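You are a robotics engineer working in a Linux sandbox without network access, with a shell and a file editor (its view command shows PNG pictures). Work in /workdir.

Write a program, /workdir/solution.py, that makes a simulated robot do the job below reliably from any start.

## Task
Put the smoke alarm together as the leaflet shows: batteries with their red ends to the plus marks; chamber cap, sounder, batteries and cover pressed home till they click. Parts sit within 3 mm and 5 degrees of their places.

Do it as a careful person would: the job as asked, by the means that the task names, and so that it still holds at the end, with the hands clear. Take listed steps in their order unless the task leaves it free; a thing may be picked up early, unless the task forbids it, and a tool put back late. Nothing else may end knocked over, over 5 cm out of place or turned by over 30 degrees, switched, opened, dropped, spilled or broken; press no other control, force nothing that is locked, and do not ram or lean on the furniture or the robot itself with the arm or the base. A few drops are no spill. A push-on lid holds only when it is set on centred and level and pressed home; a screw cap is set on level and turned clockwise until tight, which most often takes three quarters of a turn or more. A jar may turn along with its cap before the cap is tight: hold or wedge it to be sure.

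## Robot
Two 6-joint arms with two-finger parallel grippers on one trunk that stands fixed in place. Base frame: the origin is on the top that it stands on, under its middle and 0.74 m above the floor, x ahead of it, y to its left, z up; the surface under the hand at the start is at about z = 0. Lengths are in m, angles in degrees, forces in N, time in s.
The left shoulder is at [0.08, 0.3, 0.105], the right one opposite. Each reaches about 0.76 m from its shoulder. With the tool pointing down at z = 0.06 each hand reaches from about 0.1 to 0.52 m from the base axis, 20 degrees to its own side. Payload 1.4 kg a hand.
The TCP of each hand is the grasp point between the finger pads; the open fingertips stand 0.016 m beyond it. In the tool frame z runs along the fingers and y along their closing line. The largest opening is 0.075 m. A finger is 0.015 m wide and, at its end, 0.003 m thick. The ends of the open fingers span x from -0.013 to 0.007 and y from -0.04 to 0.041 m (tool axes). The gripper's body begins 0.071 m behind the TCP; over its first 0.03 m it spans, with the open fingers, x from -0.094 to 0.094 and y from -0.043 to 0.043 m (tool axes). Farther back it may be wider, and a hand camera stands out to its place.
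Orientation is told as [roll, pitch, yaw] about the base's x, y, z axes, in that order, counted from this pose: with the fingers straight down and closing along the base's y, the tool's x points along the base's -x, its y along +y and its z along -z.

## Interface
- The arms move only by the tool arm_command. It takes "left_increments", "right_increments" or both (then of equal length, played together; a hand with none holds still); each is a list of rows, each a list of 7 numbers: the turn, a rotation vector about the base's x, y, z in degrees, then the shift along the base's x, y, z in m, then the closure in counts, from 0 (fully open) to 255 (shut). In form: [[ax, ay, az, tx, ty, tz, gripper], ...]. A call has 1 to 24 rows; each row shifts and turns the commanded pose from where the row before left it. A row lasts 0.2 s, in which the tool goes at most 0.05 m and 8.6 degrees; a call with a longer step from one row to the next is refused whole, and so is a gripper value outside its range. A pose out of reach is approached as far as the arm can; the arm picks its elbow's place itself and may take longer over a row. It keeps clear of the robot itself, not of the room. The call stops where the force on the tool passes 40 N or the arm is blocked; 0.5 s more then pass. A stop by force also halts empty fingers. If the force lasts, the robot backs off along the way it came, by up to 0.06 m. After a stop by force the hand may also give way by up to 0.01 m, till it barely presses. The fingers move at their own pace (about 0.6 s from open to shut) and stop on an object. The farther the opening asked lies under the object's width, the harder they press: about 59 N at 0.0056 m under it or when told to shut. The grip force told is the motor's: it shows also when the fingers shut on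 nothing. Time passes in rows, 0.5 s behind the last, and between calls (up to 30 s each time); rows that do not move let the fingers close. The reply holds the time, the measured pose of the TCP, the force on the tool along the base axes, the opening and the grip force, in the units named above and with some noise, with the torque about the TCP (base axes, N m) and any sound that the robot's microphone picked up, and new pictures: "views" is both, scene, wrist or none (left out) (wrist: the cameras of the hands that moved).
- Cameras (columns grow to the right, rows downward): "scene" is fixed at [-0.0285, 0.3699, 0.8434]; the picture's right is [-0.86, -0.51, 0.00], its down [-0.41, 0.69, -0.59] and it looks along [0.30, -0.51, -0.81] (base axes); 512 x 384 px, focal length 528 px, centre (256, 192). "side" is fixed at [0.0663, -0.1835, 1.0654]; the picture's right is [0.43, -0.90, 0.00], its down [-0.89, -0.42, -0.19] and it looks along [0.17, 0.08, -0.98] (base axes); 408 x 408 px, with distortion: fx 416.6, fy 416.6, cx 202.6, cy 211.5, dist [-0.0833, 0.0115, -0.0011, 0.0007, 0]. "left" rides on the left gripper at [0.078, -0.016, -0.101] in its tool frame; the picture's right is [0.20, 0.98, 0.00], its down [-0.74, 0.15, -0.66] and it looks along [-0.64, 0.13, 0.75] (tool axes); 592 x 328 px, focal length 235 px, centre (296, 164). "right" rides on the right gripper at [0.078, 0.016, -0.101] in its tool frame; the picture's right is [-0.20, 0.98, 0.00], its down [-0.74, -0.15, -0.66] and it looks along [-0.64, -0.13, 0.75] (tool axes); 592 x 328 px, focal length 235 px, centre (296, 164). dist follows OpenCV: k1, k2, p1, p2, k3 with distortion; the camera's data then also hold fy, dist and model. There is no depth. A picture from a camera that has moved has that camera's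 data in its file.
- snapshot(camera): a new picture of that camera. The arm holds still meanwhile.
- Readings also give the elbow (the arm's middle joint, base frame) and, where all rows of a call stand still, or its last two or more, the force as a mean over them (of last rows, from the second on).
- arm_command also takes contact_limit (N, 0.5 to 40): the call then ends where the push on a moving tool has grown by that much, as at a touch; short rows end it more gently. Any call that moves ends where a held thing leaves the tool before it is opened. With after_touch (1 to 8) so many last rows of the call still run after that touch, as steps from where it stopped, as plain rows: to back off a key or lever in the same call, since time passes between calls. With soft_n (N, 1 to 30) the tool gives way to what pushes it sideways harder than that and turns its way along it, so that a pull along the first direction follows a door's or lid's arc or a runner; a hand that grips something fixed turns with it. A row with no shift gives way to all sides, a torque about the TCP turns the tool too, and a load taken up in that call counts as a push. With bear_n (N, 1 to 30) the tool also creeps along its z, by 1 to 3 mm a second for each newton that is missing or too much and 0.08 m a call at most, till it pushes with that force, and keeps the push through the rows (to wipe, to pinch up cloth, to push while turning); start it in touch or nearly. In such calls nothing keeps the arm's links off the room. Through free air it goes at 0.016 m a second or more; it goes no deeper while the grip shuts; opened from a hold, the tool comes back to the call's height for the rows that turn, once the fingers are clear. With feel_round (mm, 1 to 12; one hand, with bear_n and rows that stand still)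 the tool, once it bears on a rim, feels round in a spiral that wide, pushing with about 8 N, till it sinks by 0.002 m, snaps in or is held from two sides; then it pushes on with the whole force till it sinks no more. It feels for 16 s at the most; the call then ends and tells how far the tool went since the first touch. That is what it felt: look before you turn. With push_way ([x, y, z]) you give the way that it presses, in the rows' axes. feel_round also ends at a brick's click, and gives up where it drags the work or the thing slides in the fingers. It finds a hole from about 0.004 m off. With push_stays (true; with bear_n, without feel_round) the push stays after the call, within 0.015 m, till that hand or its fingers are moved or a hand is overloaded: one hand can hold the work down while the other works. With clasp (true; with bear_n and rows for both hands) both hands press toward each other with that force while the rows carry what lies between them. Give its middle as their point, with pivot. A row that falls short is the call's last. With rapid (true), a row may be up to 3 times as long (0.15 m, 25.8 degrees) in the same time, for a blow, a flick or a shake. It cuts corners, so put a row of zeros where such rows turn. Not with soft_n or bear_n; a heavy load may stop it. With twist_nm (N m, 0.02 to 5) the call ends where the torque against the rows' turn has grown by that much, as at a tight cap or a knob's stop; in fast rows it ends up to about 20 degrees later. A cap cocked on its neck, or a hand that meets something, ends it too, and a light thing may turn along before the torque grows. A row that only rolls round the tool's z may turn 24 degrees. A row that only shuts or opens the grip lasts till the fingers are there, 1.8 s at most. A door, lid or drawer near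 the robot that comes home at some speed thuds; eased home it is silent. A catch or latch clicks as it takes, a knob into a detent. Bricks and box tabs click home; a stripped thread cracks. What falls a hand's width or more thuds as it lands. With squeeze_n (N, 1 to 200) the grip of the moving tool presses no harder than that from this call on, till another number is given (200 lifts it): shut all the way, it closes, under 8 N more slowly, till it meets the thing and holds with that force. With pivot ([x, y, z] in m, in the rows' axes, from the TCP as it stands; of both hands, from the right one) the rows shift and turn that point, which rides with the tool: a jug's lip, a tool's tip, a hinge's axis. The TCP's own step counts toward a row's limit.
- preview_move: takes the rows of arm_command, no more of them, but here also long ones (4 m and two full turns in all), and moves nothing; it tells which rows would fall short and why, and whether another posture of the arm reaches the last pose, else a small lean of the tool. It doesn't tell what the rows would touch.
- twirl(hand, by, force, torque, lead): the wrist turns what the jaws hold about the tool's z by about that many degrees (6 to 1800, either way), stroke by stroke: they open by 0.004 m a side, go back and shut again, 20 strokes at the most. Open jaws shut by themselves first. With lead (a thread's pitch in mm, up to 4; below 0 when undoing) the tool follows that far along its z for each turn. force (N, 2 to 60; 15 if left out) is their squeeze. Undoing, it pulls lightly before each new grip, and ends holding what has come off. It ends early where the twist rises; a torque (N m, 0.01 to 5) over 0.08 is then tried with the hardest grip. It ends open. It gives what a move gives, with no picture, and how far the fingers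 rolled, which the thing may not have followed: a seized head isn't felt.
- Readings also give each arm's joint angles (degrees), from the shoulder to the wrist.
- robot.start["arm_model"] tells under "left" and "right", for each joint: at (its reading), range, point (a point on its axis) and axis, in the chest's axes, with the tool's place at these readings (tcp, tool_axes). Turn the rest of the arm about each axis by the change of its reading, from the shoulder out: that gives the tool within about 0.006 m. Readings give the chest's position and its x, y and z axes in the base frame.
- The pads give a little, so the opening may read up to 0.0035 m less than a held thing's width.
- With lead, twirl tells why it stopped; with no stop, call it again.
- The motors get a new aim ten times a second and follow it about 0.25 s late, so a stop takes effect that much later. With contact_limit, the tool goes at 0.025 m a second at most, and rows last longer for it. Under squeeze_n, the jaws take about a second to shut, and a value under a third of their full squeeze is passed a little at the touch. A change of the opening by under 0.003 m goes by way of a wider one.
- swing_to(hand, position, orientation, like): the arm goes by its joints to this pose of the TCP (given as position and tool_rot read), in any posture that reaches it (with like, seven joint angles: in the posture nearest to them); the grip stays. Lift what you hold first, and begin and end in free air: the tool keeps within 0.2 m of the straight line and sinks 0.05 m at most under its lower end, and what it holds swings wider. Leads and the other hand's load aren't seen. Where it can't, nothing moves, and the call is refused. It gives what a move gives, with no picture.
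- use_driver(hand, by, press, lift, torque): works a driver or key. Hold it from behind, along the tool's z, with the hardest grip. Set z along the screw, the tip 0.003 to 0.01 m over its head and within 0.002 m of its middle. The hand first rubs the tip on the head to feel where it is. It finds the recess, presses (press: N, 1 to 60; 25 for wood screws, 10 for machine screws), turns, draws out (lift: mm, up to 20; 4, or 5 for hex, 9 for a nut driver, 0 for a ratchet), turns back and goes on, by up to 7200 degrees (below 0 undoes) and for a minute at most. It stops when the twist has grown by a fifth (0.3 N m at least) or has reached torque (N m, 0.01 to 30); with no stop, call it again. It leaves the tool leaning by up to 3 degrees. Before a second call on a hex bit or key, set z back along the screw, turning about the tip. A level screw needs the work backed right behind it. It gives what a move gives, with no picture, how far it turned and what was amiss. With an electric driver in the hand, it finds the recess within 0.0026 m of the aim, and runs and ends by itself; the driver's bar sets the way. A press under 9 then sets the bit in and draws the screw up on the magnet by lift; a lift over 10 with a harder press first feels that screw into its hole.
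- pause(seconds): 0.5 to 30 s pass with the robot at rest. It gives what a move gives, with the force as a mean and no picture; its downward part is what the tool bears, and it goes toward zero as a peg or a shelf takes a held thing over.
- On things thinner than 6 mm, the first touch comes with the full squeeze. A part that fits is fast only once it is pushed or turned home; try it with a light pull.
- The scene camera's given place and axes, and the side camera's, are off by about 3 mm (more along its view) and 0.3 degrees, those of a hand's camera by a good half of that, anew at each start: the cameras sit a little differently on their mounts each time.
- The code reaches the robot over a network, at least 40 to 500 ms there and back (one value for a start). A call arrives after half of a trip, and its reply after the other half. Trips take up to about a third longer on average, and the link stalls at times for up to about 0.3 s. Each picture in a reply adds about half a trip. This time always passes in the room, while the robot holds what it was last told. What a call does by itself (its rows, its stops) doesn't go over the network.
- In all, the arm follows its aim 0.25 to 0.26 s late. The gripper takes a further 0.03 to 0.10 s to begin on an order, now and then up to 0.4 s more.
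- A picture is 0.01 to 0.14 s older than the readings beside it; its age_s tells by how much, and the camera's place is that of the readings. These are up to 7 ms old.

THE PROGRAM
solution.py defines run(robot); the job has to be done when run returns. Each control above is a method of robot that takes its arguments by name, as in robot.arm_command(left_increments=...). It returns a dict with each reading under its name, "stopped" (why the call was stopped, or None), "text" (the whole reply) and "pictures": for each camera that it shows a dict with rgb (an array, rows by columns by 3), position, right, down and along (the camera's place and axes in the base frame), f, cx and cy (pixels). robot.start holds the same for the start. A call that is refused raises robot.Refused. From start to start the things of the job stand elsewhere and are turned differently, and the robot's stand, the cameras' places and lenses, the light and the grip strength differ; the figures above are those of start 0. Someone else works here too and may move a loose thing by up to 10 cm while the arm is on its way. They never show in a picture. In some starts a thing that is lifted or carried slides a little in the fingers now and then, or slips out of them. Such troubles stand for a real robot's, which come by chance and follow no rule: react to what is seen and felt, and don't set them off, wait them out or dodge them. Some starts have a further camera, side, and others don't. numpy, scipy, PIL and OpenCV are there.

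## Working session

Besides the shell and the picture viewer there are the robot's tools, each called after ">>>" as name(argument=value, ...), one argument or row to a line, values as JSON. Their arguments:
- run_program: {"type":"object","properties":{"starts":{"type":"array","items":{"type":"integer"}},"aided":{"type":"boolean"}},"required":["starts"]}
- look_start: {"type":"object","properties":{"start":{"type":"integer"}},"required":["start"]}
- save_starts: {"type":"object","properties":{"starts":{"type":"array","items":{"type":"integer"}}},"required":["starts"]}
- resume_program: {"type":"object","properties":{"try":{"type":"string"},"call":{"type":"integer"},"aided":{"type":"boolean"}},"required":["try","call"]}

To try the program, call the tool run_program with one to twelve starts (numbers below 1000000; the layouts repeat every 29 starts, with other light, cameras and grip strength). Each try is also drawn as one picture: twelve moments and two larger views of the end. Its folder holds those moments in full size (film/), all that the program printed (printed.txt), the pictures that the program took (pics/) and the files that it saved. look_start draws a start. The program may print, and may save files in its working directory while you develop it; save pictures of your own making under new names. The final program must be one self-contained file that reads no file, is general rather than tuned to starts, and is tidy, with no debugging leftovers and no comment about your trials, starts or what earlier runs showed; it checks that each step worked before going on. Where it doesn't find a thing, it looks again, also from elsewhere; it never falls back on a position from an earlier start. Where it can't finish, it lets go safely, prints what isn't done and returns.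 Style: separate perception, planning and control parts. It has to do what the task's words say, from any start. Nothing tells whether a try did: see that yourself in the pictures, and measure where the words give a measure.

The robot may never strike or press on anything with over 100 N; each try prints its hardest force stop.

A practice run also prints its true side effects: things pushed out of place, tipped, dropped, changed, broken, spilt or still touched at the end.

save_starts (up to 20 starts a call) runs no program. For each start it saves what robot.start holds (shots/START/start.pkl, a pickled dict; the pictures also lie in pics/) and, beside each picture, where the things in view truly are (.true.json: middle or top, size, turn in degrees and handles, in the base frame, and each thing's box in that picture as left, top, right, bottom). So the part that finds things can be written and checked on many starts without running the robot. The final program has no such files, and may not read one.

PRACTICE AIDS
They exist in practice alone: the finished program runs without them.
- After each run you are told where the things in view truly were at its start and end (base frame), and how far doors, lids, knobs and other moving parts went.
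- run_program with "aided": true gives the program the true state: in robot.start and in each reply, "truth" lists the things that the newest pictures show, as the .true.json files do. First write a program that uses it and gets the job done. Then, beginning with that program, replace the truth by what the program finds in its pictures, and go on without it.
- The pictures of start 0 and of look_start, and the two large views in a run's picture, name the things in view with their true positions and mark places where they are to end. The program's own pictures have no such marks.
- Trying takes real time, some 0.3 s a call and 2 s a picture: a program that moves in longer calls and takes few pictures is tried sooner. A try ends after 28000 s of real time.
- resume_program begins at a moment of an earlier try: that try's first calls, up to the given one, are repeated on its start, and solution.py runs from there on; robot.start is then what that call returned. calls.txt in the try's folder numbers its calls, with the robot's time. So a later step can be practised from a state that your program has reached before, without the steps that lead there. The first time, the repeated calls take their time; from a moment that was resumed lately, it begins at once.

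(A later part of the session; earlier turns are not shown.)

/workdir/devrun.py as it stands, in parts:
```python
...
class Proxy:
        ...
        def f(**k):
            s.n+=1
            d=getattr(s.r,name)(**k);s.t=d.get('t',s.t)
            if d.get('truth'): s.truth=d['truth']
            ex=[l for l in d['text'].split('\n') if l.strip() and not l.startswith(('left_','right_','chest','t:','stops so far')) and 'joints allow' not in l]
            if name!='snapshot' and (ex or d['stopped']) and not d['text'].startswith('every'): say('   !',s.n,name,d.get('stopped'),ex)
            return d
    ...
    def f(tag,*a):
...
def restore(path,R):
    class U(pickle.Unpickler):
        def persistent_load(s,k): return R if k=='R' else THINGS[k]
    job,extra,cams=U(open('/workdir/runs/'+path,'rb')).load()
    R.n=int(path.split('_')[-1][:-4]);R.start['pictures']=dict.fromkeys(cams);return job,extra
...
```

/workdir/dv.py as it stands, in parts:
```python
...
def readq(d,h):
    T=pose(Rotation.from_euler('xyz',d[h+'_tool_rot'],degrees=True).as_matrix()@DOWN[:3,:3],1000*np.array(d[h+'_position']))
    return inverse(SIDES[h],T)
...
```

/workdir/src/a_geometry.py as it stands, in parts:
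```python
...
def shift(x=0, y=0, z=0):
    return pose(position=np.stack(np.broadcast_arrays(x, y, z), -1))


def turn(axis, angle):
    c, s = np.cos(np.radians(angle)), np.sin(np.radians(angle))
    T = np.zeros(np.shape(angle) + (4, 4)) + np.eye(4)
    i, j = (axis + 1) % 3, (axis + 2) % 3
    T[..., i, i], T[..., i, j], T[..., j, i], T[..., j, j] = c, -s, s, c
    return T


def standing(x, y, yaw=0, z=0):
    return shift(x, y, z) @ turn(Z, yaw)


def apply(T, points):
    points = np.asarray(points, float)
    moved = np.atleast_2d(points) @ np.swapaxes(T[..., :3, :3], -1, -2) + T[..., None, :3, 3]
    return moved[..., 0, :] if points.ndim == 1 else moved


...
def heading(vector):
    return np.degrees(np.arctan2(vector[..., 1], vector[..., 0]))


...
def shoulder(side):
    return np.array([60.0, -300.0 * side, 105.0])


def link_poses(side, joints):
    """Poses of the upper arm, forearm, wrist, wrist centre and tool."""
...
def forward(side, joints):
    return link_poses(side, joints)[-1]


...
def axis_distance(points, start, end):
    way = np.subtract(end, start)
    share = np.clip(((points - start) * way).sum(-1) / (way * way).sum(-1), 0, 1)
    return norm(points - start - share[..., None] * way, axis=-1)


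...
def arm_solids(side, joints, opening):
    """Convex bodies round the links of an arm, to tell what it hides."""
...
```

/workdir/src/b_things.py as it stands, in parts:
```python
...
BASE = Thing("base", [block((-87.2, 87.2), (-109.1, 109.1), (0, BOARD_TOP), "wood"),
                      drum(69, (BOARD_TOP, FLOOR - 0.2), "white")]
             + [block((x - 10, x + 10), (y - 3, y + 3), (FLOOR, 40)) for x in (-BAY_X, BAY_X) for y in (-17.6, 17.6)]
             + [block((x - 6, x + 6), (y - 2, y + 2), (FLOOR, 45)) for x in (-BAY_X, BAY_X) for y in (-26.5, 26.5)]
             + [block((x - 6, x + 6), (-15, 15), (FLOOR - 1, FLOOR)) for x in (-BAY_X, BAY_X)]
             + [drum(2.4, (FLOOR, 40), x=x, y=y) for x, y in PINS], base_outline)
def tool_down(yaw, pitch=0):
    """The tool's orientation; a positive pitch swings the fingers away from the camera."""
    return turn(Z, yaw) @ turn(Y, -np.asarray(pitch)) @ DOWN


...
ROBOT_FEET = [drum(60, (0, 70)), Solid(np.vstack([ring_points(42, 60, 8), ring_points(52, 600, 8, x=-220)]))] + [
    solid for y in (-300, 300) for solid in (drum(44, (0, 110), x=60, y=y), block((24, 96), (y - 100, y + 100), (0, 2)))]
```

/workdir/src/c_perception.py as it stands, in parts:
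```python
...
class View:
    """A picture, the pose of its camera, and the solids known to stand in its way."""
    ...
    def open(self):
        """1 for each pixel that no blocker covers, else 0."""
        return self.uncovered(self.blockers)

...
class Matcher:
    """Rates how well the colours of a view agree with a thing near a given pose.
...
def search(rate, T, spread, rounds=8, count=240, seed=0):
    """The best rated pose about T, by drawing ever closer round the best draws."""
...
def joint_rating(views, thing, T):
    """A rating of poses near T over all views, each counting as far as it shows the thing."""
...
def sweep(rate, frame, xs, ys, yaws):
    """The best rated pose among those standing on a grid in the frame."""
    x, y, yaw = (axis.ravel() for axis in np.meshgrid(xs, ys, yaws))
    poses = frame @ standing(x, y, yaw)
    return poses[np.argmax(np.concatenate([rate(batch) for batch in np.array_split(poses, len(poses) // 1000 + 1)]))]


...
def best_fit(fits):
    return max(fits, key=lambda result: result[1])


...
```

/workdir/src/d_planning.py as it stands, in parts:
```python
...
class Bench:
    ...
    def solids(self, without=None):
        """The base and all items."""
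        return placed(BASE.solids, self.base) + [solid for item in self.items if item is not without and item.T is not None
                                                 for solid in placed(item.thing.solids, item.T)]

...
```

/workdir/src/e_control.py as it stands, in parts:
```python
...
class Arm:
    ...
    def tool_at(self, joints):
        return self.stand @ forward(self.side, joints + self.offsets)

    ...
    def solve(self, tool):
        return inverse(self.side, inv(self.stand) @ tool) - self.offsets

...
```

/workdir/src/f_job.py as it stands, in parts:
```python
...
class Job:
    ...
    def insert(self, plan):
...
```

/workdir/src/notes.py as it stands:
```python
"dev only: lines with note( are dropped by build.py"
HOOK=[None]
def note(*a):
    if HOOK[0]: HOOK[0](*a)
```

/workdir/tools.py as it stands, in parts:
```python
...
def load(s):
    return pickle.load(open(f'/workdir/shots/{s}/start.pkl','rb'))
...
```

View /workdir/tmp/a.png

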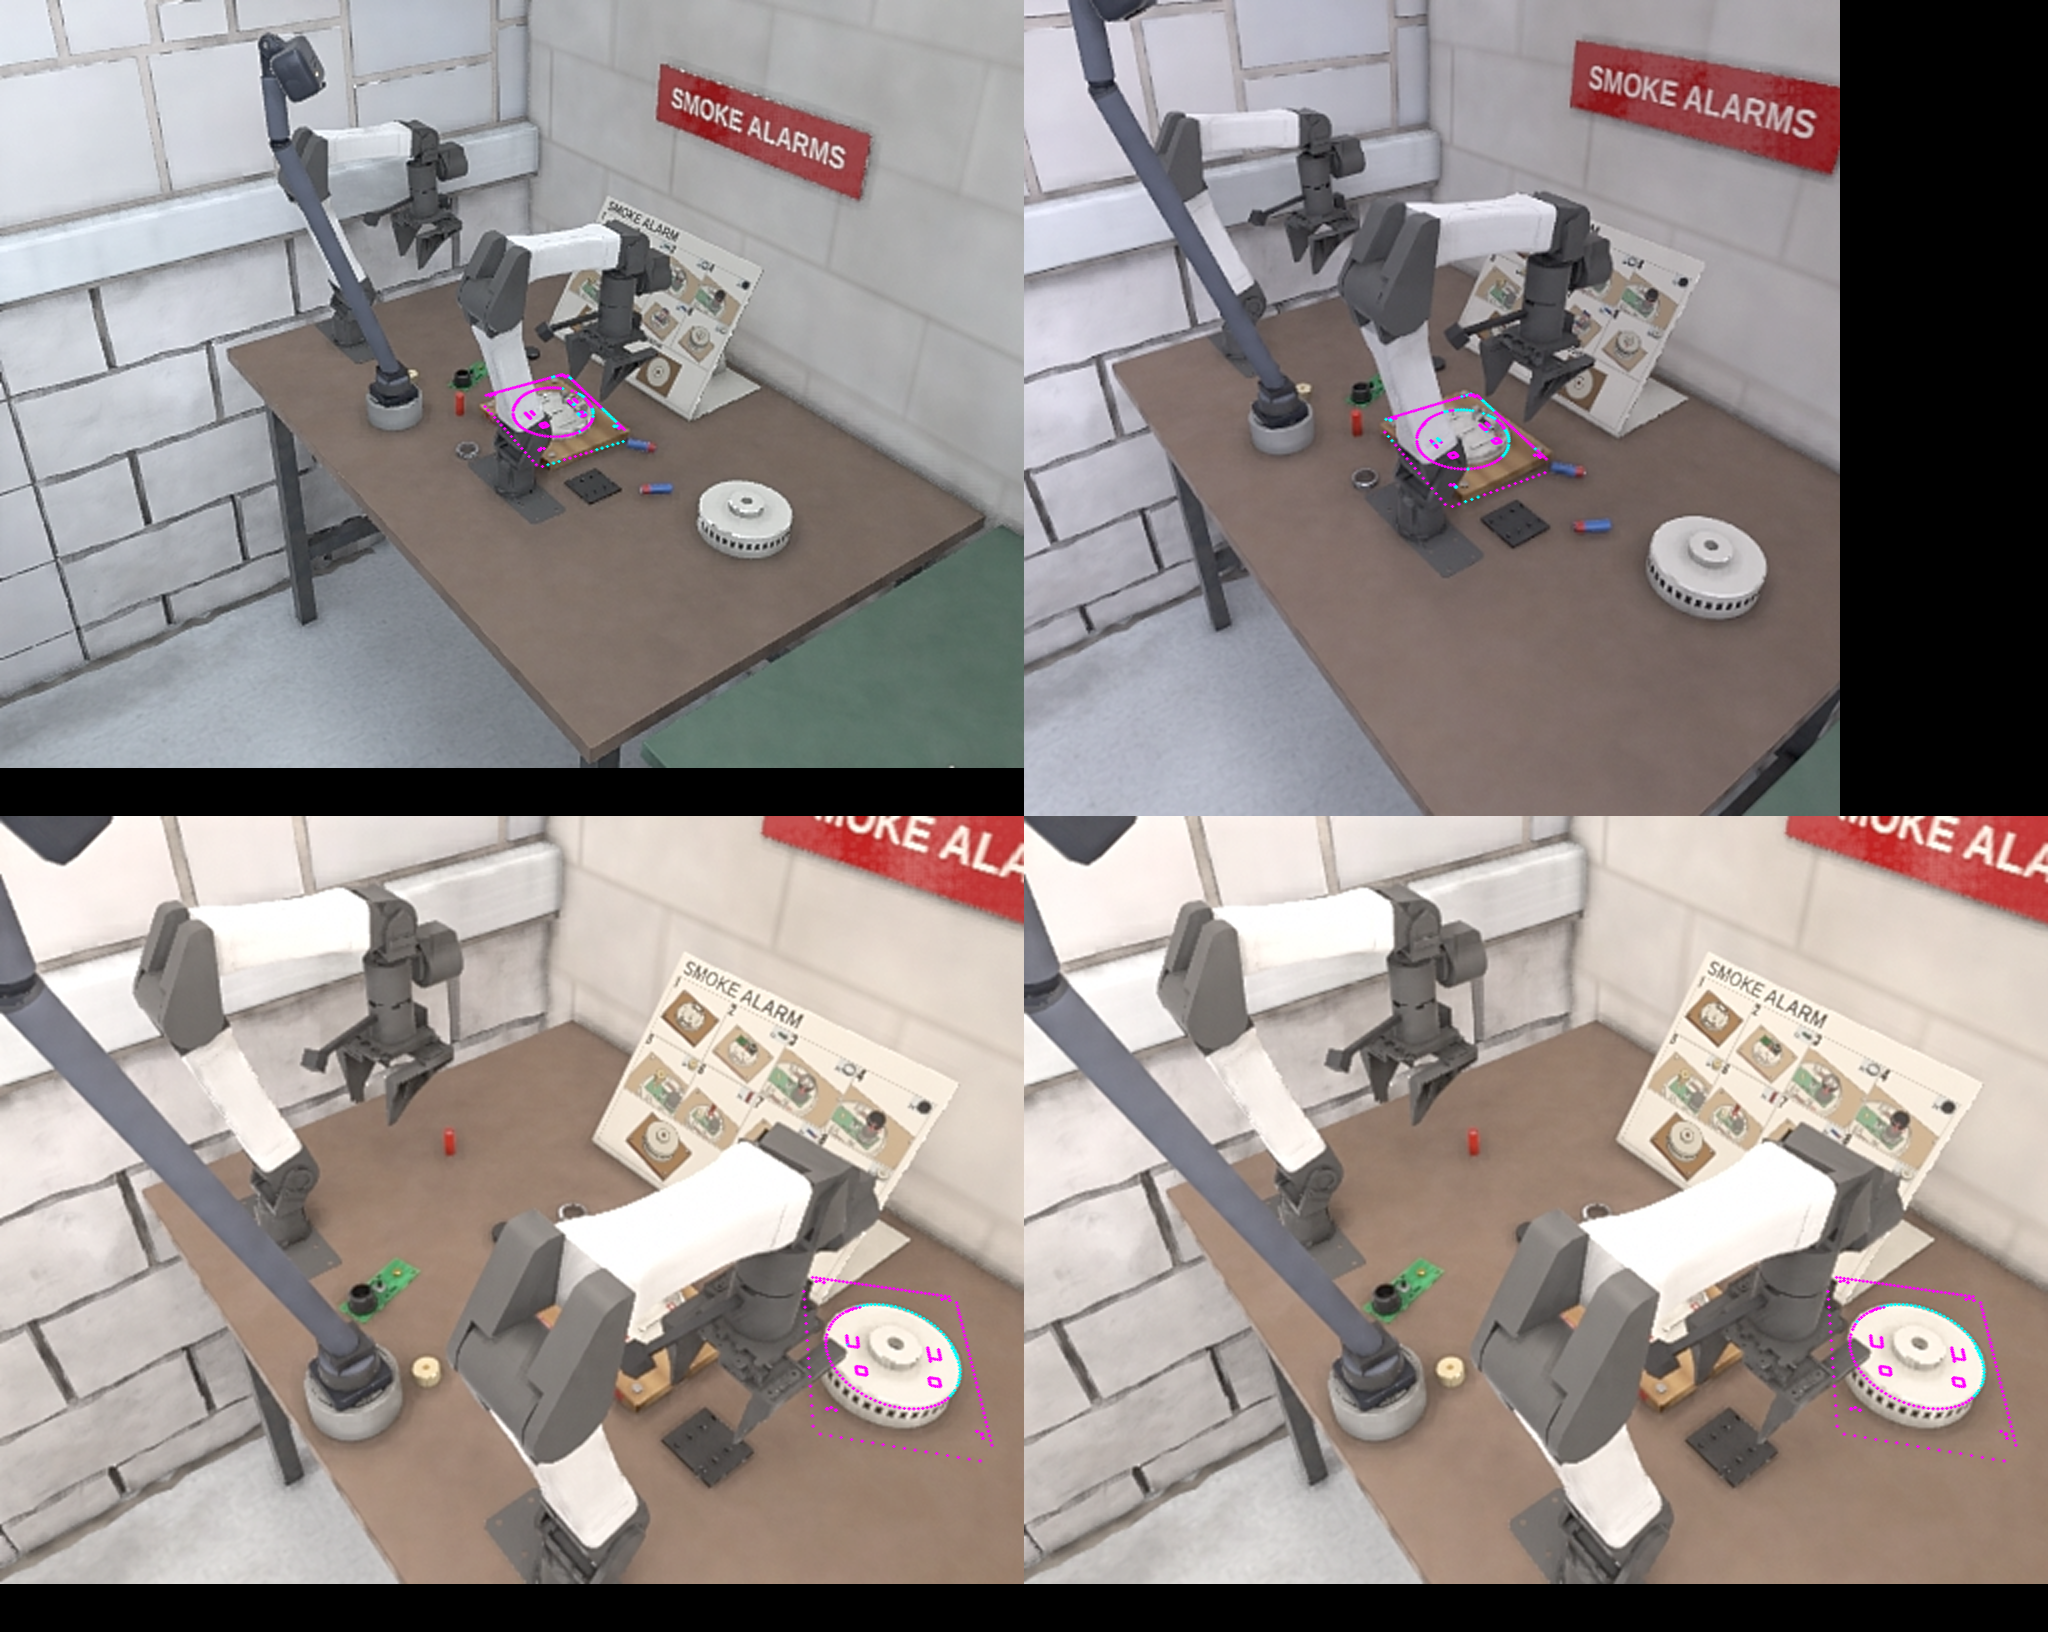

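```bash
cd /workdir; sed -n 20,36p runs/027_start23/calls.txt | cut -c1-400; ls runs/027_start23/pics | head -40; grep -h calibrated runs/02[4-7]_*/dev.txt | cut -c1-120
```

```text
20 48.7 s arm_command
21 49.3 s preview_move
22 53.2 s arm_command
23 54.1 s arm_command
24 57.9 s arm_command
25 58.8 s arm_command
26 61.5 s arm_command
27 62.3 s arm_command
28 63.7 s arm_command
29 65.2 s arm_command
30 67.1 s arm_command
31 68.0 s arm_command
32 68.4 s preview_move
33 69.9 s arm_command
34 71.4 s pause
35 71.6 s preview_move
36 73.2 s pause
000_left.json
000_left.png
000_right.json
000_right.png
000_scene.json
000_scene.png
000_side.json
000_side.png
003_scene.json
003_scene.png
004_side.json
004_side.png
005_scene.json
005_scene.png
006_side.json
006_side.png
010_right.json
010_right.png
014_right.json
014_right.png
019_right.json
019_right.png
023_right.json
023_right.png
029_right.json
029_right.png
032_right.json
032_right.png
035_right.json
035_right.png
040_right.json
040_right.png
104_scene.json
104_scene.png
16 calibrated right [ 0.74 -0.23 -0.88  3.35 -0.11 -0.36 11.5  -1.46 -5.48 -0.48  0.16]
15 calibrated right [-0.48  0.03  1.06 -1.82 -0.63  1.31  5.75  7.02  4.49 -0.28 -0.38]
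15 calibrated right [-0.11  0.09  1.19  2.21 -1.41 -0.22 14.85 -3.76  2.57 -0.08 -0.18]
25 calibrated left [ -1.02   0.41   0.26  -3.82  -1.95   1.32 -17.66   2.08   3.18   0.55  -0.84]
15 calibrated right [-1.08 -0.36  0.6   3.04 -2.61 -5.13 15.28  4.18 -1.75 -0.5  -0.31]
31 calibrated left [-0.15 -0.15  0.69 -3.14 -0.2  -2.19 -9.39  1.96  3.63  0.18 -0.37]
15 calibrated right [-0.65 -0.18  0.98 -1.92 -2.07  1.65 -3.12 -5.44  3.89 -0.28 -0.27]
27 calibrated left [ 0.67  0.5   0.64  1.98  1.5  -3.07 11.49 -2.57  0.39  0.24 -0.2 ]
15 calibrated right [ 1.11  0.26  0.64 -1.04  0.58 -3.05 -8.79 -0.12  3.38 -0.26 -0.46]
15 calibrated left [-0.41 -0.02  0.69 -0.73 -0.81 -0.83  0.95  0.61  4.44  0.5  -0.05]
270 calibrated right [  0.95   0.97   0.3   -4.58   0.84   3.79 -11.65  -5.     4.14  -0.75  -1.45]
15 calibrated left [-0.55 -0.13  0.67 -2.62 -3.06 -2.48 -8.91 -0.15  5.15  0.55 -0.04]
248 calibrated right [ 0.51 -0.36  0.29 -0.12  1.89 -0.05 -3.51  1.51 -2.56 -0.5  -0.76]
15 calibrated right [ -0.79  -0.29   1.02  -3.64  -0.55   3.78 -12.18   0.56   6.1   -0.44   0.06]
27 calibrated left [ 1.37  0.16  0.9   1.72  1.87  0.86 14.74  0.79 -0.83  0.1   0.1 ]
15 calibrated right [ 4.74  0.14  0.77 -0.57 -0.06  0.76 26.44 -3.38  4.17 -0.8  -0.67]
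26 calibrated left [ -5.01  -0.24   0.71  -0.01  -0.73  -3.05 -21.33  -4.82   2.63   0.95  -0.48]
15 calibrated right [-0.05  0.22  0.93 -0.05 -0.06  1.09  2.28 -8.63  2.7  -0.2  -0.52]
25 calibrated left [-0.58  0.55  0.09  0.09 -1.42  1.18 -1.89 -4.23  1.34  0.69 -1.09]
15 calibrated right [ 0.82  0.09  1.15  2.25 -1.46 -0.24 17.67 -8.67  2.21 -0.06 -0.21]
25 calibrated left [ -1.29   0.5    0.45  -4.07  -1.28   1.75 -20.99  -0.88   4.44   0.42  -0.6 ]
15 calibrated right [ -0.56  -0.56   0.54  -4.17  -1.91   0.91 -15.12  -4.74   2.99  -0.22   0.16]
26 calibrated left [-0.39  0.15  0.36 -2.16 -0.04  1.92 -9.97 -1.09  0.98  0.16 -0.68]
15 calibrated right [-0.35  0.31  0.61  0.75 -1.33 -1.63  5.11 -0.87  2.97 -0.33 -0.41]
155 calibrated left [ 0.48  0.2   0.73  0.99  0.95 -3.4   5.66 -2.04  0.48  0.08 -0.61]
15 calibrated right [  0.16   0.03   0.6   -3.5    0.67  -1.7  -10.27   2.37   3.4   -0.34  -0.41]
26 calibrated left [ 0.25  0.28  0.81  0.7   1.02  0.91  6.33 -0.04  1.84  0.28 -0.92]
15 calibrated right [-0.15 -0.05  1.39  2.93 -0.17 -0.46 18.21  2.9   1.65 -0.37 -0.25]
15 calibrated right [-0.1   0.31  0.9  -0.43  0.03 -1.45  7.34  3.    3.88 -0.17 -0.42]
41 calibrated left [ 0.58  0.49  0.76  3.5   1.29 -2.27 24.09  1.84  1.03  0.47 -0.86]
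15 calibrated left [-0.09 -0.16  1.41 -0.2  -0.95  1.76  2.92  2.88  5.04  0.22 -0.09]
247 calibrated right [-0.1  -0.16  0.38  0.96 -1.36  0.45  2.74 -2.54 -3.55 -0.26 -0.42]
15 calibrated right [ 0.03  0.14  0.99 -1.14 -0.99 -0.95  1.52 -1.09  2.67 -0.69 -0.81]
26 calibrated left [-0.68 -0.34  1.06  2.97 -1.76 -0.06 15.23  2.    1.78  1.21 -0.44]
15 calibrated right [ -0.34  -0.2    0.67  -3.86  -1.42  -2.51 -14.64   4.73   3.91  -0.11  -0.19]
51 calibrated left [ 0.35  1.1   0.34 -1.24  0.32 -2.13 -4.21  3.31  8.14  0.47 -0.92]
17 calibrated right [-0.54 -0.18  1.99  0.3   0.89  6.38  4.61  3.49  8.42 -0.6  -0.43]
168 calibrated left [ 0.42 -0.37  1.46  3.25 -2.   -8.09 22.57  3.58  1.    0.46 -0.45]
17 calibrated right [-0.1  -0.09  1.56 -0.34 -0.62  1.59 -3.84  1.1   3.4  -0.36 -0.64]
97 calibrated left [ -0.21   0.09   1.33  -2.32  -0.13  -1.81 -14.26   3.95   2.72   0.2   -0.85]
17 calibrated left [ 0.34 -0.01  0.63 -0.62  0.29  2.01  2.12 -5.89  3.58  0.38 -0.15]
221 calibrated right [-0.9   0.01  0.38  0.21 -1.99 -3.59  0.73 -6.54 -1.26 -0.24 -0.81]
17 calibrated right [ -0.48   0.4    1.58  -0.11  -1.49  -3.11   1.95 -13.27   4.98   0.07  -0.67]
17 calibrated right [-0.42  0.11  1.17 -3.04 -0.73  0.25 -9.18 -0.58  6.08 -0.37 -0.25]
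130 calibrated left [-1.35  0.4  -0.17  0.24 -2.76  0.18 -5.89  2.53  0.11  0.93 -0.68]
19 calibrated right [ 0.88  0.    1.53  1.76 -1.47 -0.32 17.61 -9.23  4.13 -0.16 -0.06]
34 calibrated left [ -1.79   0.4    0.37  -3.86  -1.92   1.62 -23.38  -2.93   3.26   0.61  -0.98]
19 calibrated right [-0.05  0.15  1.37 -0.9   0.18 -1.41  7.06  2.9   5.63 -0.15 -0.29]
19 calibrated right [ -7.91  -0.55  -1.67   4.53  -0.53  -1.39  -8.09  13.91 -10.36  -0.51  -0.01]
68 calibrated left [ 7.09  0.42  0.37 -1.98 -1.15 -1.6  49.58 11.83  4.42  0.16  0.19]
19 calibrated right [ 0.06  0.16  1.66  1.67 -1.52 -0.18 14.99 -2.42  4.47 -0.21 -0.29]
34 calibrated left [ -0.9    0.4    0.32  -3.86  -1.67   1.52 -17.45   4.52   3.27   0.54  -0.78]
19 calibrated right [-1.02 -0.65  0.88  2.63 -2.74 -5.34 10.19 -4.29 -1.49 -0.7  -0.18]
37 calibrated left [  0.35   0.07   0.68  -3.15  -0.02  -1.69 -11.23  -4.36   4.91   0.29  -0.65]
19 calibrated right [ 0.22  0.38  0.95 -0.41 -0.05 -1.27 -1.84  0.16  3.64 -0.22 -0.62]
```

View /workdir/runs/027_start23/film.png

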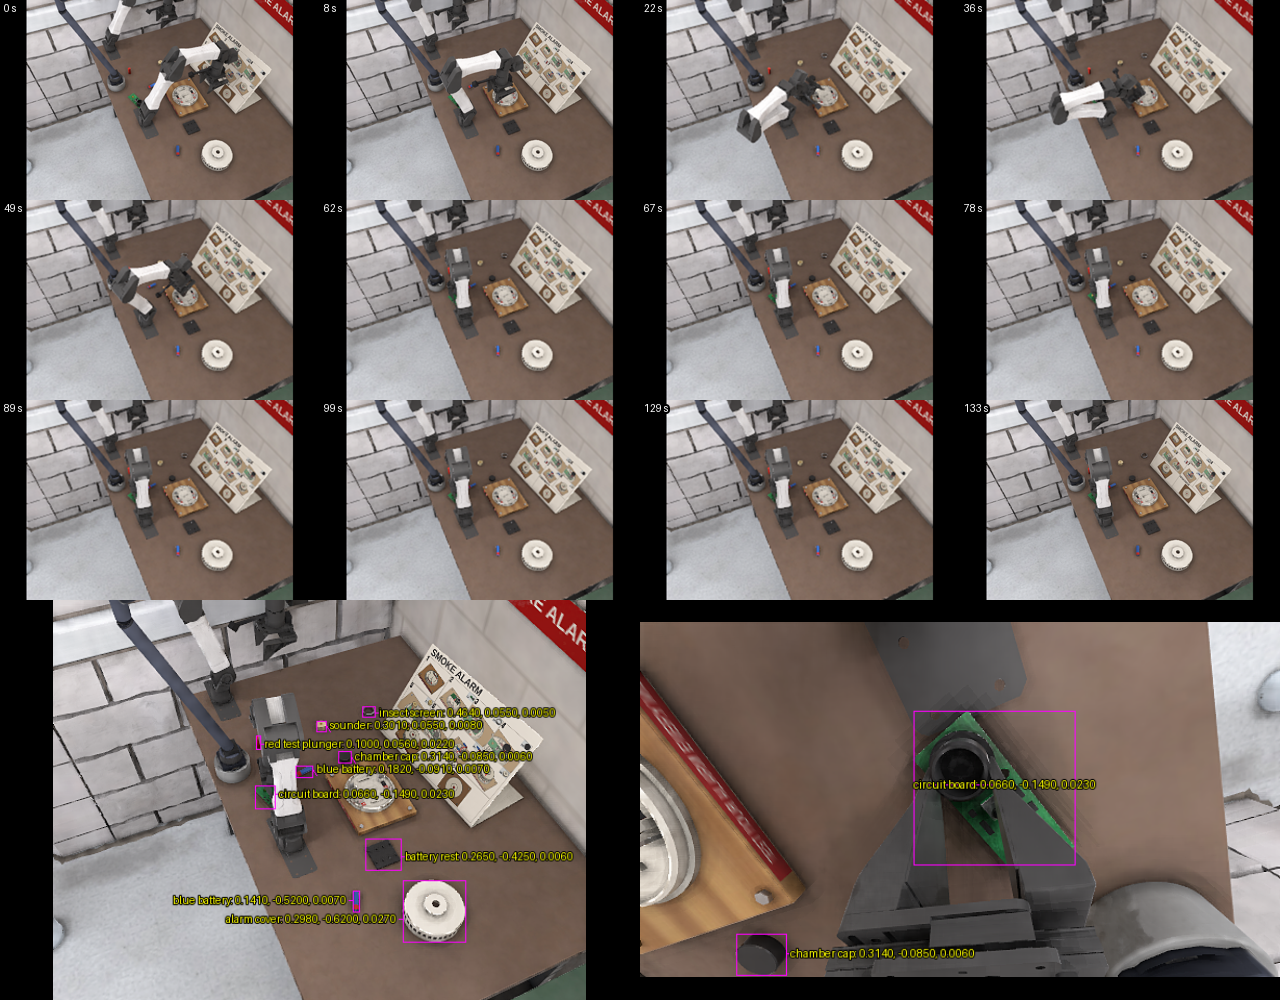

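```bash
cd /workdir; cat > solution.py <<'EOF'
import sys,os; sys.path.insert(0,'/workdir')
from devrun import *
def run(robot):
    d=robot.start
    def show(d): print(readq(d,'right'),np.array(d['right_position'])*1000,d['right_wrist_force'],d['right_ft_torque'],d.get('stopped'),[k for k in d if 'reach' in k])
    show(d)
    for k in range(8):
        d=robot.arm_command(right_increments=[[0,0,0,0,0,0.004,255],[0,0,0,0,0,0,255],[0,0,0,0,0,0,255]]);show(d)
    robot.snapshot(camera='side');robot.snapshot(camera='left')
    for k in range(8):
        d=robot.arm_command(right_increments=[[0,0,0,0.004,0,0,255],[0,0,0,0,0,0,255],[0,0,0,0,0,0,255]]);show(d)
EOF
cat > q6.py <<'EOF'
from dv import *
from f_job import *
q=np.array([80.9,1.3,129.5,68.5,87.6,4.3])
upper,_,wrist,_,tool=link_poses(1,q);half=15
pairs = ((-1, half + 1.5, -4, 18), (-44, half - 12.5, -67, 48), (-3, half + 12.5, -60, 24), (-99, 53, -67, 5))
balls = np.vstack([pairs, np.multiply(pairs, (1, -1, 1, 1)), (88, 21, -114, 19), (-63, 7, -87, 41)])
centres = np.concatenate([apply(tool, balls[:, :3]), apply(wrist, [(81, 16, -76)])], -2)
capsules = (((-5, 0, 0), (-5, 0, 39), 46), ((15, 0, 60), (-226, 0, 600), 19),
                ((60, -372, 45), (60, -228, 45), 33), ((60, -300, 101), (60, -300, 103), 56),
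                (apply(upper, [(-2, 0, 28)]), apply(upper, [(-50, 0, 264)]), 43))
print(tool[:3,3]);print(centres.round())
print(np.array([axis_distance(centres, start, end) - radius for start, end, radius in capsules])-np.r_[balls[:,3],20])
EOF
python3 q6.py
```

```text
[  70.43 -170.06   42.33]
[[  55. -164.   46.]
 [  84. -108.   91.]
 [  50. -142.   98.]
 [  47.  -45.   73.]
 [  87. -172.   46.]
 [  89. -109.   91.]
 [ 103. -155.   98.]
 [ 150.  -71.   72.]
 [  41. -209.  179.]
 [  86.  -83.  104.]
 [  92.    1.  156.]]
[[110.67  55.11  93.01  26.18 131.05  58.89 127.81 122.65 191.16  51.82  85.78]
 [132.28  64.65 106.31  33.11 149.89  68.21 139.14 129.   183.44  56.84  70.31]
 [ 13.31  49.96  45.09 147.47  11.33  49.82  43.01 145.28  85.01  84.62 203.13]
 [ 72.88  90.03  78.82 195.65  68.24  89.5   71.61 187.11  45.14 121.68 230.98]
 [ 85.6   89.14  77.9  196.36  81.42  88.63  70.78 188.28  20.07 118.23 221.71]]
```

>>> resume_program(
  try="027_start23",
  call=29,
  aided=true,
)

```text
start 23: the program ran to its end; ended at 85 s after 18 calls; force stops 0; side effects: al board is still touched; picture: runs/028_start23/film.png
truly, at the start (base frame, m): circuit board middle [0.064, -0.152, 0.013], turned -73.0 degrees; insect screen middle [0.464, 0.055, 0.005], turned 71.0 degrees; red test plunger middle [0.1, 0.056, 0.022], turned 21.0 degrees; chamber cap middle [0.314, -0.085, 0.006], turned 51.0 degrees; sounder middle [0.301, 0.055, 0.008], turned -112.0 degrees; blue battery middle [0.182, -0.091, 0.007], turned -170.0 degrees; blue battery middle [0.141, -0.52, 0.007], turned -115.0 degrees; alarm cover middle [0.298, -0.62, 0.027], turned -118.0 degrees; leaflet middle [0.585, -0.225, 0.133], turned -82.0 degrees; battery rest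 middle [0.265, -0.425, 0.006], turned -90.0 degrees
truly, at the end (base frame, m): circuit board middle [0.072, -0.149, 0.025], turned -76.0 degrees; insect screen middle [0.464, 0.055, 0.005], turned 71.0 degrees; red test plunger middle [0.1, 0.056, 0.022], turned 21.0 degrees; chamber cap middle [0.314, -0.085, 0.006], turned 51.0 degrees; sounder middle [0.301, 0.055, 0.008], turned -112.0 degrees; blue battery middle [0.182, -0.091, 0.007], turned -170.0 degrees; blue battery middle [0.141, -0.52, 0.007], turned -115.0 degrees; alarm cover middle [0.298, -0.62, 0.027], turned -118.0 degrees; battery rest middle [0.265, -0.425, 0.006], turned -90.0 degrees
[ 81.39   2.83 131.98  64.56  87.61   4.52] [  68.9 -171.7   26.8] [0.6, -0.4, 1.9] [0.06, 0.01, -0.01] None []
[ 81.37   2.92 131.93  64.83  87.59   4.49] [  68.8 -172.5   27.3] [0.7, -1.1, -1.4] [0.05, -0.03, -0.01] None []
[ 81.26   2.54 131.55  65.89  87.5    4.38] [  68.7 -173.6   30.9] [0.4, 0.4, -1.5] [0.03, -0.05, 0.0] None []
[ 81.19   2.16 131.13  66.78  87.52   4.31] [  68.9 -174.    34.2] [-0.1, 0.8, -1.9] [0.04, -0.06, -0.05] None []
[ 81.18   1.89 130.92  67.26  87.52   4.3 ] [  68.9 -174.2   36.1] [0.2, -1.4, -5.1] [0.04, -0.03, -0.01] None []
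[ 81.28   1.87 130.89  67.31  87.52   4.3 ] [  68.7 -174.2   36.3] [0.6, -2.2, -8.2] [0.19, 0.0, -0.02] None []
[ 81.25   1.85 130.86  67.36  87.53   4.28] [  68.8 -174.2   36.5] [-0.6, -3.6, -10.7] [0.25, -0.02, -0.04] None []
[ 81.25   1.67 130.92  67.39  87.54   4.28] [  68.8 -174.4   36.8] [-0.3, -6.9, -15.1] [0.39, -0.03, -0.02] None []
[ 81.22   1.63 130.87  67.47  87.55   4.25] [  68.9 -174.4   37.1] [-0.5, -6.1, -18.5] [0.4, -0.01, -0.01] None []
[ 80.88   1.62 130.89  67.47  87.6    4.11] [  69.9 -174.6   37.1] [-3.5, -7.5, -18.4] [0.41, -0.08, -0.04] None []
[ 80.08   1.76 130.81  67.49  87.07   3.37] [  70.7 -174.4   37.1] [-4.7, -7.4, -20.1] [0.36, -0.18, -0.03] None []
[ 79.26   1.7  130.83  67.51  86.45   2.88] [  71.1 -174.4   37.3] [-7.3, -7.7, -19.8] [0.32, -0.21, -0.05] None []
[ 78.38   1.79 130.83  67.43  85.91   2.43] [  71.9 -174.1   37.1] [-8.2, -9.1, -21.8] [0.37, -0.27, -0.07] None []
[ 77.42   1.86 130.87  67.43  85.3    1.9 ] [  72.6 -174.3   37. ] [-10.1, -9.2, -21.7] [0.35, -0.29, -0.11] None []
[ 76.77   1.9  130.88  67.39  84.86   1.48] [  73.1 -174.2   36.9] [-11.3, -9.7, -21.6] [0.39, -0.28, -0.11] None []
[ 75.72   1.88 130.62  67.25  84.62   0.49] [  76.  -172.5   37.1] [-11.9, -9.5, -17.7] [0.29, -0.26, -0.15] None []
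[ 74.83   2.13 130.06  67.23  84.59  -0.25] [  79.2 -170.    37.5] [-10.3, -6.9, -16.8] [0.4, -0.11, -0.24] None []
```

```bash
cd /workdir
cat > q7.py <<'EOF'
from devrun import *
import re,os
class RR: pass
for d in sorted(glob.glob('/workdir/runs/02[457]_start*')):
    sts=sorted(glob.glob(d+'/state_*.pkl'),key=lambda p:int(p.split('_')[-1][:-4]))
    if len(sts)<2: continue
    R=RR();R.start={}
    try: job,k=restore(sts[1].split('runs/')[1],R)
    except Exception as e: print(d,e);continue
    B=job.bench.base
    L=pickle.load(open(d+'/log.pkl','rb'))
    t=[t for l in L if l['fitted'] and l['truth'] for t in l['truth'] if t['name']=='circuit board' and t['centre'][2]<.045]
    if not t: continue
    t=t[-1];TB=standing(1000*t['centre'][0],1000*t['centre'][1],t['yaw']+90)
    a=job.main
    Q=np.array([s[0] for s in a.sightings]);seen=np.array([s[1] for s in a.sightings])
    qb=a.solve(B@shift(z=50)@tool_down(heading(B[:3,3]-shoulder(a.side))))
    o=[]
    for q in (Q,qb[None],np.array([[0,10,90,80,90,0.]])):
        C=standing(*forward(a.side,q)[:,:2,3].mean(0),-a.side*a.errors[0])@shift(*-a.tool_at(q)[:,:2,3].mean(0))
        o.append(gap(TB,C@B)[[0,1,5]].round(1))
    print(d[-12:],a.name,'cam',gap(TB,B)[[0,1,5]].round(1),'arm',*o)
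EOF
cd tmp; python3 ../q7.py
```

```text
/024_start12 right cam [-1.3  2.5 -0. ] arm [-4.   8.4 -0.8] [-3.4  7.  -0.8] [-0.8  0.7 -0.8]
/024_start14 right cam [ 8.6  7.8 -0.3] arm [-1.8 -0.3  0.2] [-0.6 -0.6  0.2] [-3.  -0.7  0.2]
/024_start17 right cam [1.2 0.8 0.1] arm [-2.9  4.5  0.2] [1.3 6.  0.2] [-1.  -1.2  0.2]
/024_start19 right cam [1.  3.6 0.1] arm [-4.9  4.1  1.2] [-3.6  8.5  1.2] [-3.3 -2.2  1.2]
/024_start25 right cam [ 0.5 -0.8  0.1] arm [-1.4 -0.8  0.8] [-0.  -0.9  0.8] [-4.1 -1.4  0.8]
s/024_start3 right cam [-8.5  2.2  0.8] arm [-2.5 -1.1 -0.3] [-1.9  0.3 -0.3] [-2.6  0.2 -0.3]
s/024_start5 left cam [3.5 1.6 0.1] arm [-0.6  2.3 -0.3] [ 0.3  1.2 -0.3] [-1.6  2.4 -0.3]
s/024_start7 left cam [-0.8 -3.4  0.8] arm [1.4 4.1 0.3] [0.8 2.8 0.3] [-3.4  1.5  0.3]
/025_start11 right cam [-1.1  1.8 -0.8] arm [-0.1 -0.5  0. ] [ 0.2 -1.8  0. ] [-3.1 -0.5  0. ]
/025_start13 right cam [10.6 15.4  5.1] arm [-3.1  0.2  0.4] [-2.   1.6  0.4] [-3.6 -2.1  0.4]
/025_start16 right cam [-1.9 -5.5 -0. ] arm [-2.4  3.3  0. ] [-0.8  3.9  0. ] [-1.6  1.2  0. ]
/025_start17 right cam [2.  0.  0.1] arm [-3.1  5.5 -0.7] [ 1.   7.1 -0.7] [-1.2 -0.4 -0.7]
/025_start18 right cam [-1.5 -1.3  0.1] arm [ 5.9 -7.6  0.7] [ 3.7 -9.2  0.7] [-3.6 -1.9  0.7]
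s/025_start2 right cam [-1.2  1.3  0.2] arm [-2.5  3.8  0.5] [-1.9  5.6  0.5] [-3.5  0.1  0.5]
/025_start21 right cam [ 0.6  1.4 -0.2] arm [ 2.5 -6.3 -0.3] [-0.1 -6.  -0.3] [-0.4  0.5 -0.3]
/025_start22 right cam [ 0.9  4.7 -0. ] arm [-7.3  5.8  0.1] [-1.6  8.5  0.1] [-3.  -0.6  0.1]
s/025_start6 left cam [-1.5  0.1 -0.1] arm [-2.6 -2.  -0.2] [ 1.1 -2.  -0.2] [-2.9  0.4 -0.2]
s/025_start8 right cam [-0.1  2.1  0.3] arm [ 0.8 -0.1  0.3] [-0.2  1.   0.3] [-1.8 -0.8  0.3]
s/025_start9 right cam [-2.6  5.9 -0.1] arm [ 3.7 -5.6  0.2] [ 1.2 -5.6  0.2] [-2.6  1.4  0.2]
027_start116 right cam [-2.   2.9 -0.7] arm [-5.8  7.7 -0.1] [-1.5 12.5 -0.1] [-2.8 -2.  -0.1]
027_start140 right cam [-9.8  5.   0.1] arm [-2.   4.8  0.2] [-0.7  5.7  0.2] [-3.  -0.2  0.2]
027_start142 left cam [ 1.5 -8.6 -0.2] arm [-2.8 -0.8  0.2] [-1.1 -0.7  0.2] [-3.2  0.6  0.2]
027_start143 right cam [ -4.9 -11.5   0.2] arm [-3.4  1.4  0.7] [-0.8  3.8  0.7] [-3.4  0.2  0.7]
027_start144 right cam [-2.2  0.9 -0.3] arm [ 0.  -1.9  0.1] [ 0.4 -2.   0.1] [-3.7 -0.3  0.1]
/027_start17 right cam [ 1.1 -0.1  1.2] arm [-4.2  5.1  0.3] [0.9 7.2 0.3] [-2.4 -0.4  0.3]
/027_start41 right cam [-7.3 -6.5 -7.6] arm [-1.7  6.   0.3] [-4.   6.4  0.3] [ 0.5 -0.8  0.3]
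/027_start46 right cam [0.4 3.2 0.2] arm [-5.4  4.4  0.1] [-0.1  6.9  0.1] [-3.6 -0.8  0.1]
/027_start48 right cam [-4.4 -4.   0.1] arm [-4.7  4.4  1.1] [-3.3  8.9  1.1] [-3.3 -1.6  1.1]
```

```bash
cd /workdir; cat > q8.py <<'EOF'
from devrun import *
import re,os
class RR: pass
boards=pickle.load(open('/workdir/tmp/boards.pkl','rb'))
def pic(f):
    p=json.load(open(f[:-4]+'.json'));p['rgb']=np.ascontiguousarray(cv2.imread(f)[...,::-1]);return p
def fb(views):
    T = sweep(joint_rating(views, BASE, standing(320, 0)), np.eye(4), np.arange(120, 521, 20), np.arange(-440, 441, 20), np.arange(-75, 91, 15))
    T, rating = search(joint_rating(views, BASE, T), T, (15, 15, 0, 0, 0, 6), 6, 100)
    T,share=best_fit(fit(views, BASE, T, (12, 12, 0.01, 0.01, 0.01, 5), (5, 3, 2,2),T@turn(Z,y)) for y in (0,-4,4,-8,8))
    seen=max(Matcher(v,BASE,T).rating(T)[1] for v in views)
    return T,rating,share,seen
done=set()
for d in sorted(glob.glob('/workdir/runs/02[457]_start*'))[int(sys.argv[1])::2]:
    s=int(d.split('start')[-1]);sts=sorted(glob.glob(d+'/state_*.pkl'),key=lambda p:int(p.split('_')[-1][:-4]))
    R=RR();R.start={}
    job,k=restore(sts[0].split('runs/')[1],R)
    S=load(s%29);ref=boards[s%29][0]
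    b0=ROBOT_FEET+[x for h in SIDES for x in arm_solids(SIDES[h],readq(S,h),75)]
    b1=ROBOT_FEET+[x for a in job.bench.arms for x in a.solids()]
    v0=View(pic(d+'/pics/000_scene.png'),blockers=b0);v1=View(pic(d+'/pics/003_scene.png'),blockers=b1)
    o=''
    for vs in ([v1],[v0,v1]):
        T,r,sh,seen=fb(vs);g=gap(ref,T);o+=' | err %4.0f %5.1f r %.2f sh %.2f seen %.2f'%(norm(g[:2]),g[5],r,sh,seen)
    print('%3d'%s,o,flush=True)
EOF
cd tmp; (python3 ../q8.py 0 > o0.txt & python3 ../q8.py 1 > o1.txt; wait); cat o0.txt o1.txt
```

```text
 12  | err    3  -0.0 r 0.43 sh 0.91 seen 0.35 | err    3   0.2 r 0.82 sh 0.95 seen 0.40
 14  | err    0   0.0 r 0.73 sh 0.88 seen 0.90 | err    0   0.0 r 0.76 sh 0.90 seen 0.99
 19  | err    4  -0.0 r 0.81 sh 0.84 seen 1.00 | err    4  -0.1 r 0.82 sh 0.84 seen 1.00Traceback (most recent call last):
  File "/workdir/tmp/../q8.py", line 21, in <module>
    v0=View(pic(d+'/pics/000_scene.png'),blockers=b0);v1=View(pic(d+'/pics/003_scene.png'),blockers=b1)
                                                              ~~~^^^^^^^^^^^^^^^^^^^^^^^^^
  File "/workdir/tmp/../q8.py", line 6, in pic
    p=json.load(open(f[:-4]+'.json'));p['rgb']=np.ascontiguousarray(cv2.imread(f)[...,::-1]);return p
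                ~~~~^^^^^^^^^^^^^^^^
FileNotFoundError: [Errno 2] No such file or directory: '/workdir/runs/024_start17/pics/003_scene.json'
Traceback (most recent call last):
  File "/workdir/tmp/../q8.py", line 21, in <module>
    v0=View(pic(d+'/pics/000_scene.png'),blockers=b0);v1=View(pic(d+'/pics/003_scene.png'),blockers=b1)
                                                              ~~~^^^^^^^^^^^^^^^^^^^^^^^^^
  File "/workdir/tmp/../q8.py", line 6, in pic
    p=json.load(open(f[:-4]+'.json'));p['rgb']=np.ascontiguousarray(cv2.imread(f)[...,::-1]);return p
                ~~~~^^^^^^^^^^^^^^^^
FileNotFoundError: [Errno 2] No such file or directory: '/workdir/runs/024_start3/pics/003_scene.json'
```

```bash
cd /workdir; sed -i "s#pic(d+'/pics/003_scene.png')#pic(sorted(glob.glob(d+'/pics/*_scene.png'))[1])#" q8.py; ls runs/024_start17/pics | head -14 | tr '\n' ' '; cd tmp; (python3 ../q8.py 0 > o0.txt & python3 ../q8.py 1 > o1.txt; wait); cat o0.txt o1.txt
```

```text
000_left.json 000_left.png 000_right.json 000_right.png 000_scene.json 000_scene.png 000_side.json 000_side.png 004_scene.json 004_scene.png 005_side.json 005_side.png 006_scene.json 006_scene.png  12  | err    3  -0.0 r 0.43 sh 0.91 seen 0.35 | err    3   0.2 r 0.82 sh 0.95 seen 0.40
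 17  | err   10  -0.1 r 0.73 sh 0.86 seen 0.81 | err   10   0.0 r 0.76 sh 0.88 seen 0.81
 25  | err   11  -0.7 r 0.68 sh 0.90 seen 0.64 | err   11  -0.6 r 0.78 sh 0.89 seen 0.66
  5  | err    2   0.1 r 0.83 sh 0.87 seen 0.97 | err    2   0.1 r 0.81 sh 0.87 seen 1.00
 11  | err    4   2.7 r 0.74 sh 0.87 seen 0.91 | err    4   2.7 r 0.77 sh 0.88 seen 1.00
 16  | err    2  -0.3 r 0.76 sh 0.94 seen 1.00 | err    2  -0.3 r 0.77 sh 0.94 seen 1.00
 18  | err    6   0.2 r 0.75 sh 0.89 seen 1.00 | err    6   0.3 r 0.75 sh 0.90 seen 1.00
 21  | err   18   0.8 r 0.53 sh 0.79 seen 0.49 | err   18   0.6 r 0.72 sh 0.83 seen 0.57
 23  | err   13   0.3 r 0.66 sh 0.86 seen 0.61 | err   13   0.5 r 0.76 sh 0.90 seen 0.63
  8  | err  351 -41.2 r 0.41 sh 0.18 seen 0.90 | err    1   0.7 r 0.72 sh 0.74 seen 0.53
116  | err    6  -0.2 r 0.66 sh 0.81 seen 0.67 | err    6  -0.1 r 0.74 sh 0.83 seen 0.68
140  | err   15  -0.0 r 0.72 sh 0.62 seen 0.99 | err   15  -0.0 r 0.71 sh 0.61 seen 1.00
143  | err   19   0.3 r 0.75 sh 0.85 seen 0.94 | err   19   0.2 r 0.75 sh 0.85 seen 0.94
 17  | err   10  -0.1 r 0.71 sh 0.86 seen 0.81 | err   10   0.1 r 0.76 sh 0.88 seen 0.81
 41  | err   24   0.5 r 0.67 sh 0.76 seen 0.59 | err   24   0.2 r 0.75 sh 0.77 seen 0.59
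 48  | err    9  -0.0 r 0.73 sh 0.90 seen 1.00 | err    9  -0.0 r 0.74 sh 0.90 seen 1.00
 14  | err    0   0.0 r 0.73 sh 0.88 seen 0.90 | err    0   0.0 r 0.76 sh 0.90 seen 0.99
 19  | err    4  -0.0 r 0.81 sh 0.84 seen 1.00 | err    4  -0.1 r 0.82 sh 0.84 seen 1.00
  3  | err    4  -0.6 r 0.72 sh 0.80 seen 0.92 | err    4  -0.7 r 0.73 sh 0.80 seen 0.99
  7  | err    2   0.5 r 0.53 sh 0.73 seen 0.58 | err    1   0.4 r 0.74 sh 0.83 seen 1.00
 13  | err   24  -0.9 r 0.41 sh 0.72 seen 0.33 | err   25   0.3 r 0.76 sh 0.68 seen 0.42
 17  | err   10  -0.1 r 0.71 sh 0.86 seen 0.81 | err   10   0.1 r 0.76 sh 0.89 seen 0.81
  2  | err  327 -33.4 r 0.39 sh 0.21 seen 0.99 | err    4  -0.4 r 0.58 sh 0.94 seen 0.34
 22  | err    1   0.2 r 0.73 sh 0.91 seen 1.00 | err    1   0.2 r 0.72 sh 0.91 seen 1.00
  6  | err   18   0.4 r 0.64 sh 0.81 seen 0.64 | err   17   0.4 r 0.75 sh 0.81 seen 0.99
  9  | err  193  61.7 r 0.16 sh 0.22 seen 0.50 | err    5  -0.1 r 0.43 sh 0.77 seen 0.36
117  | err  295 -47.2 r 0.40 sh 0.18 seen 0.79 | err    8   0.4 r 0.57 sh 0.92 seen 0.50
142  | err   11  -0.7 r 0.67 sh 0.87 seen 0.58 | err   11  -0.7 r 0.77 sh 0.84 seen 0.95
144  | err    4  -0.4 r 0.77 sh 0.82 seen 0.83 | err    4  -0.3 r 0.77 sh 0.81 seen 0.83
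 23  | err   13   0.4 r 0.67 sh 0.89 seen 0.60 | err   13   0.5 r 0.77 sh 0.91 seen 0.63
 46  | err    4  -0.6 r 0.77 sh 0.87 seen 0.91 | err    4  -0.3 r 0.79 sh 0.89 seen 0.90
 52  | err   11   0.2 r 0.60 sh 0.74 seen 0.58 | err   11   0.3 r 0.75 sh 0.77 seen 0.57
```

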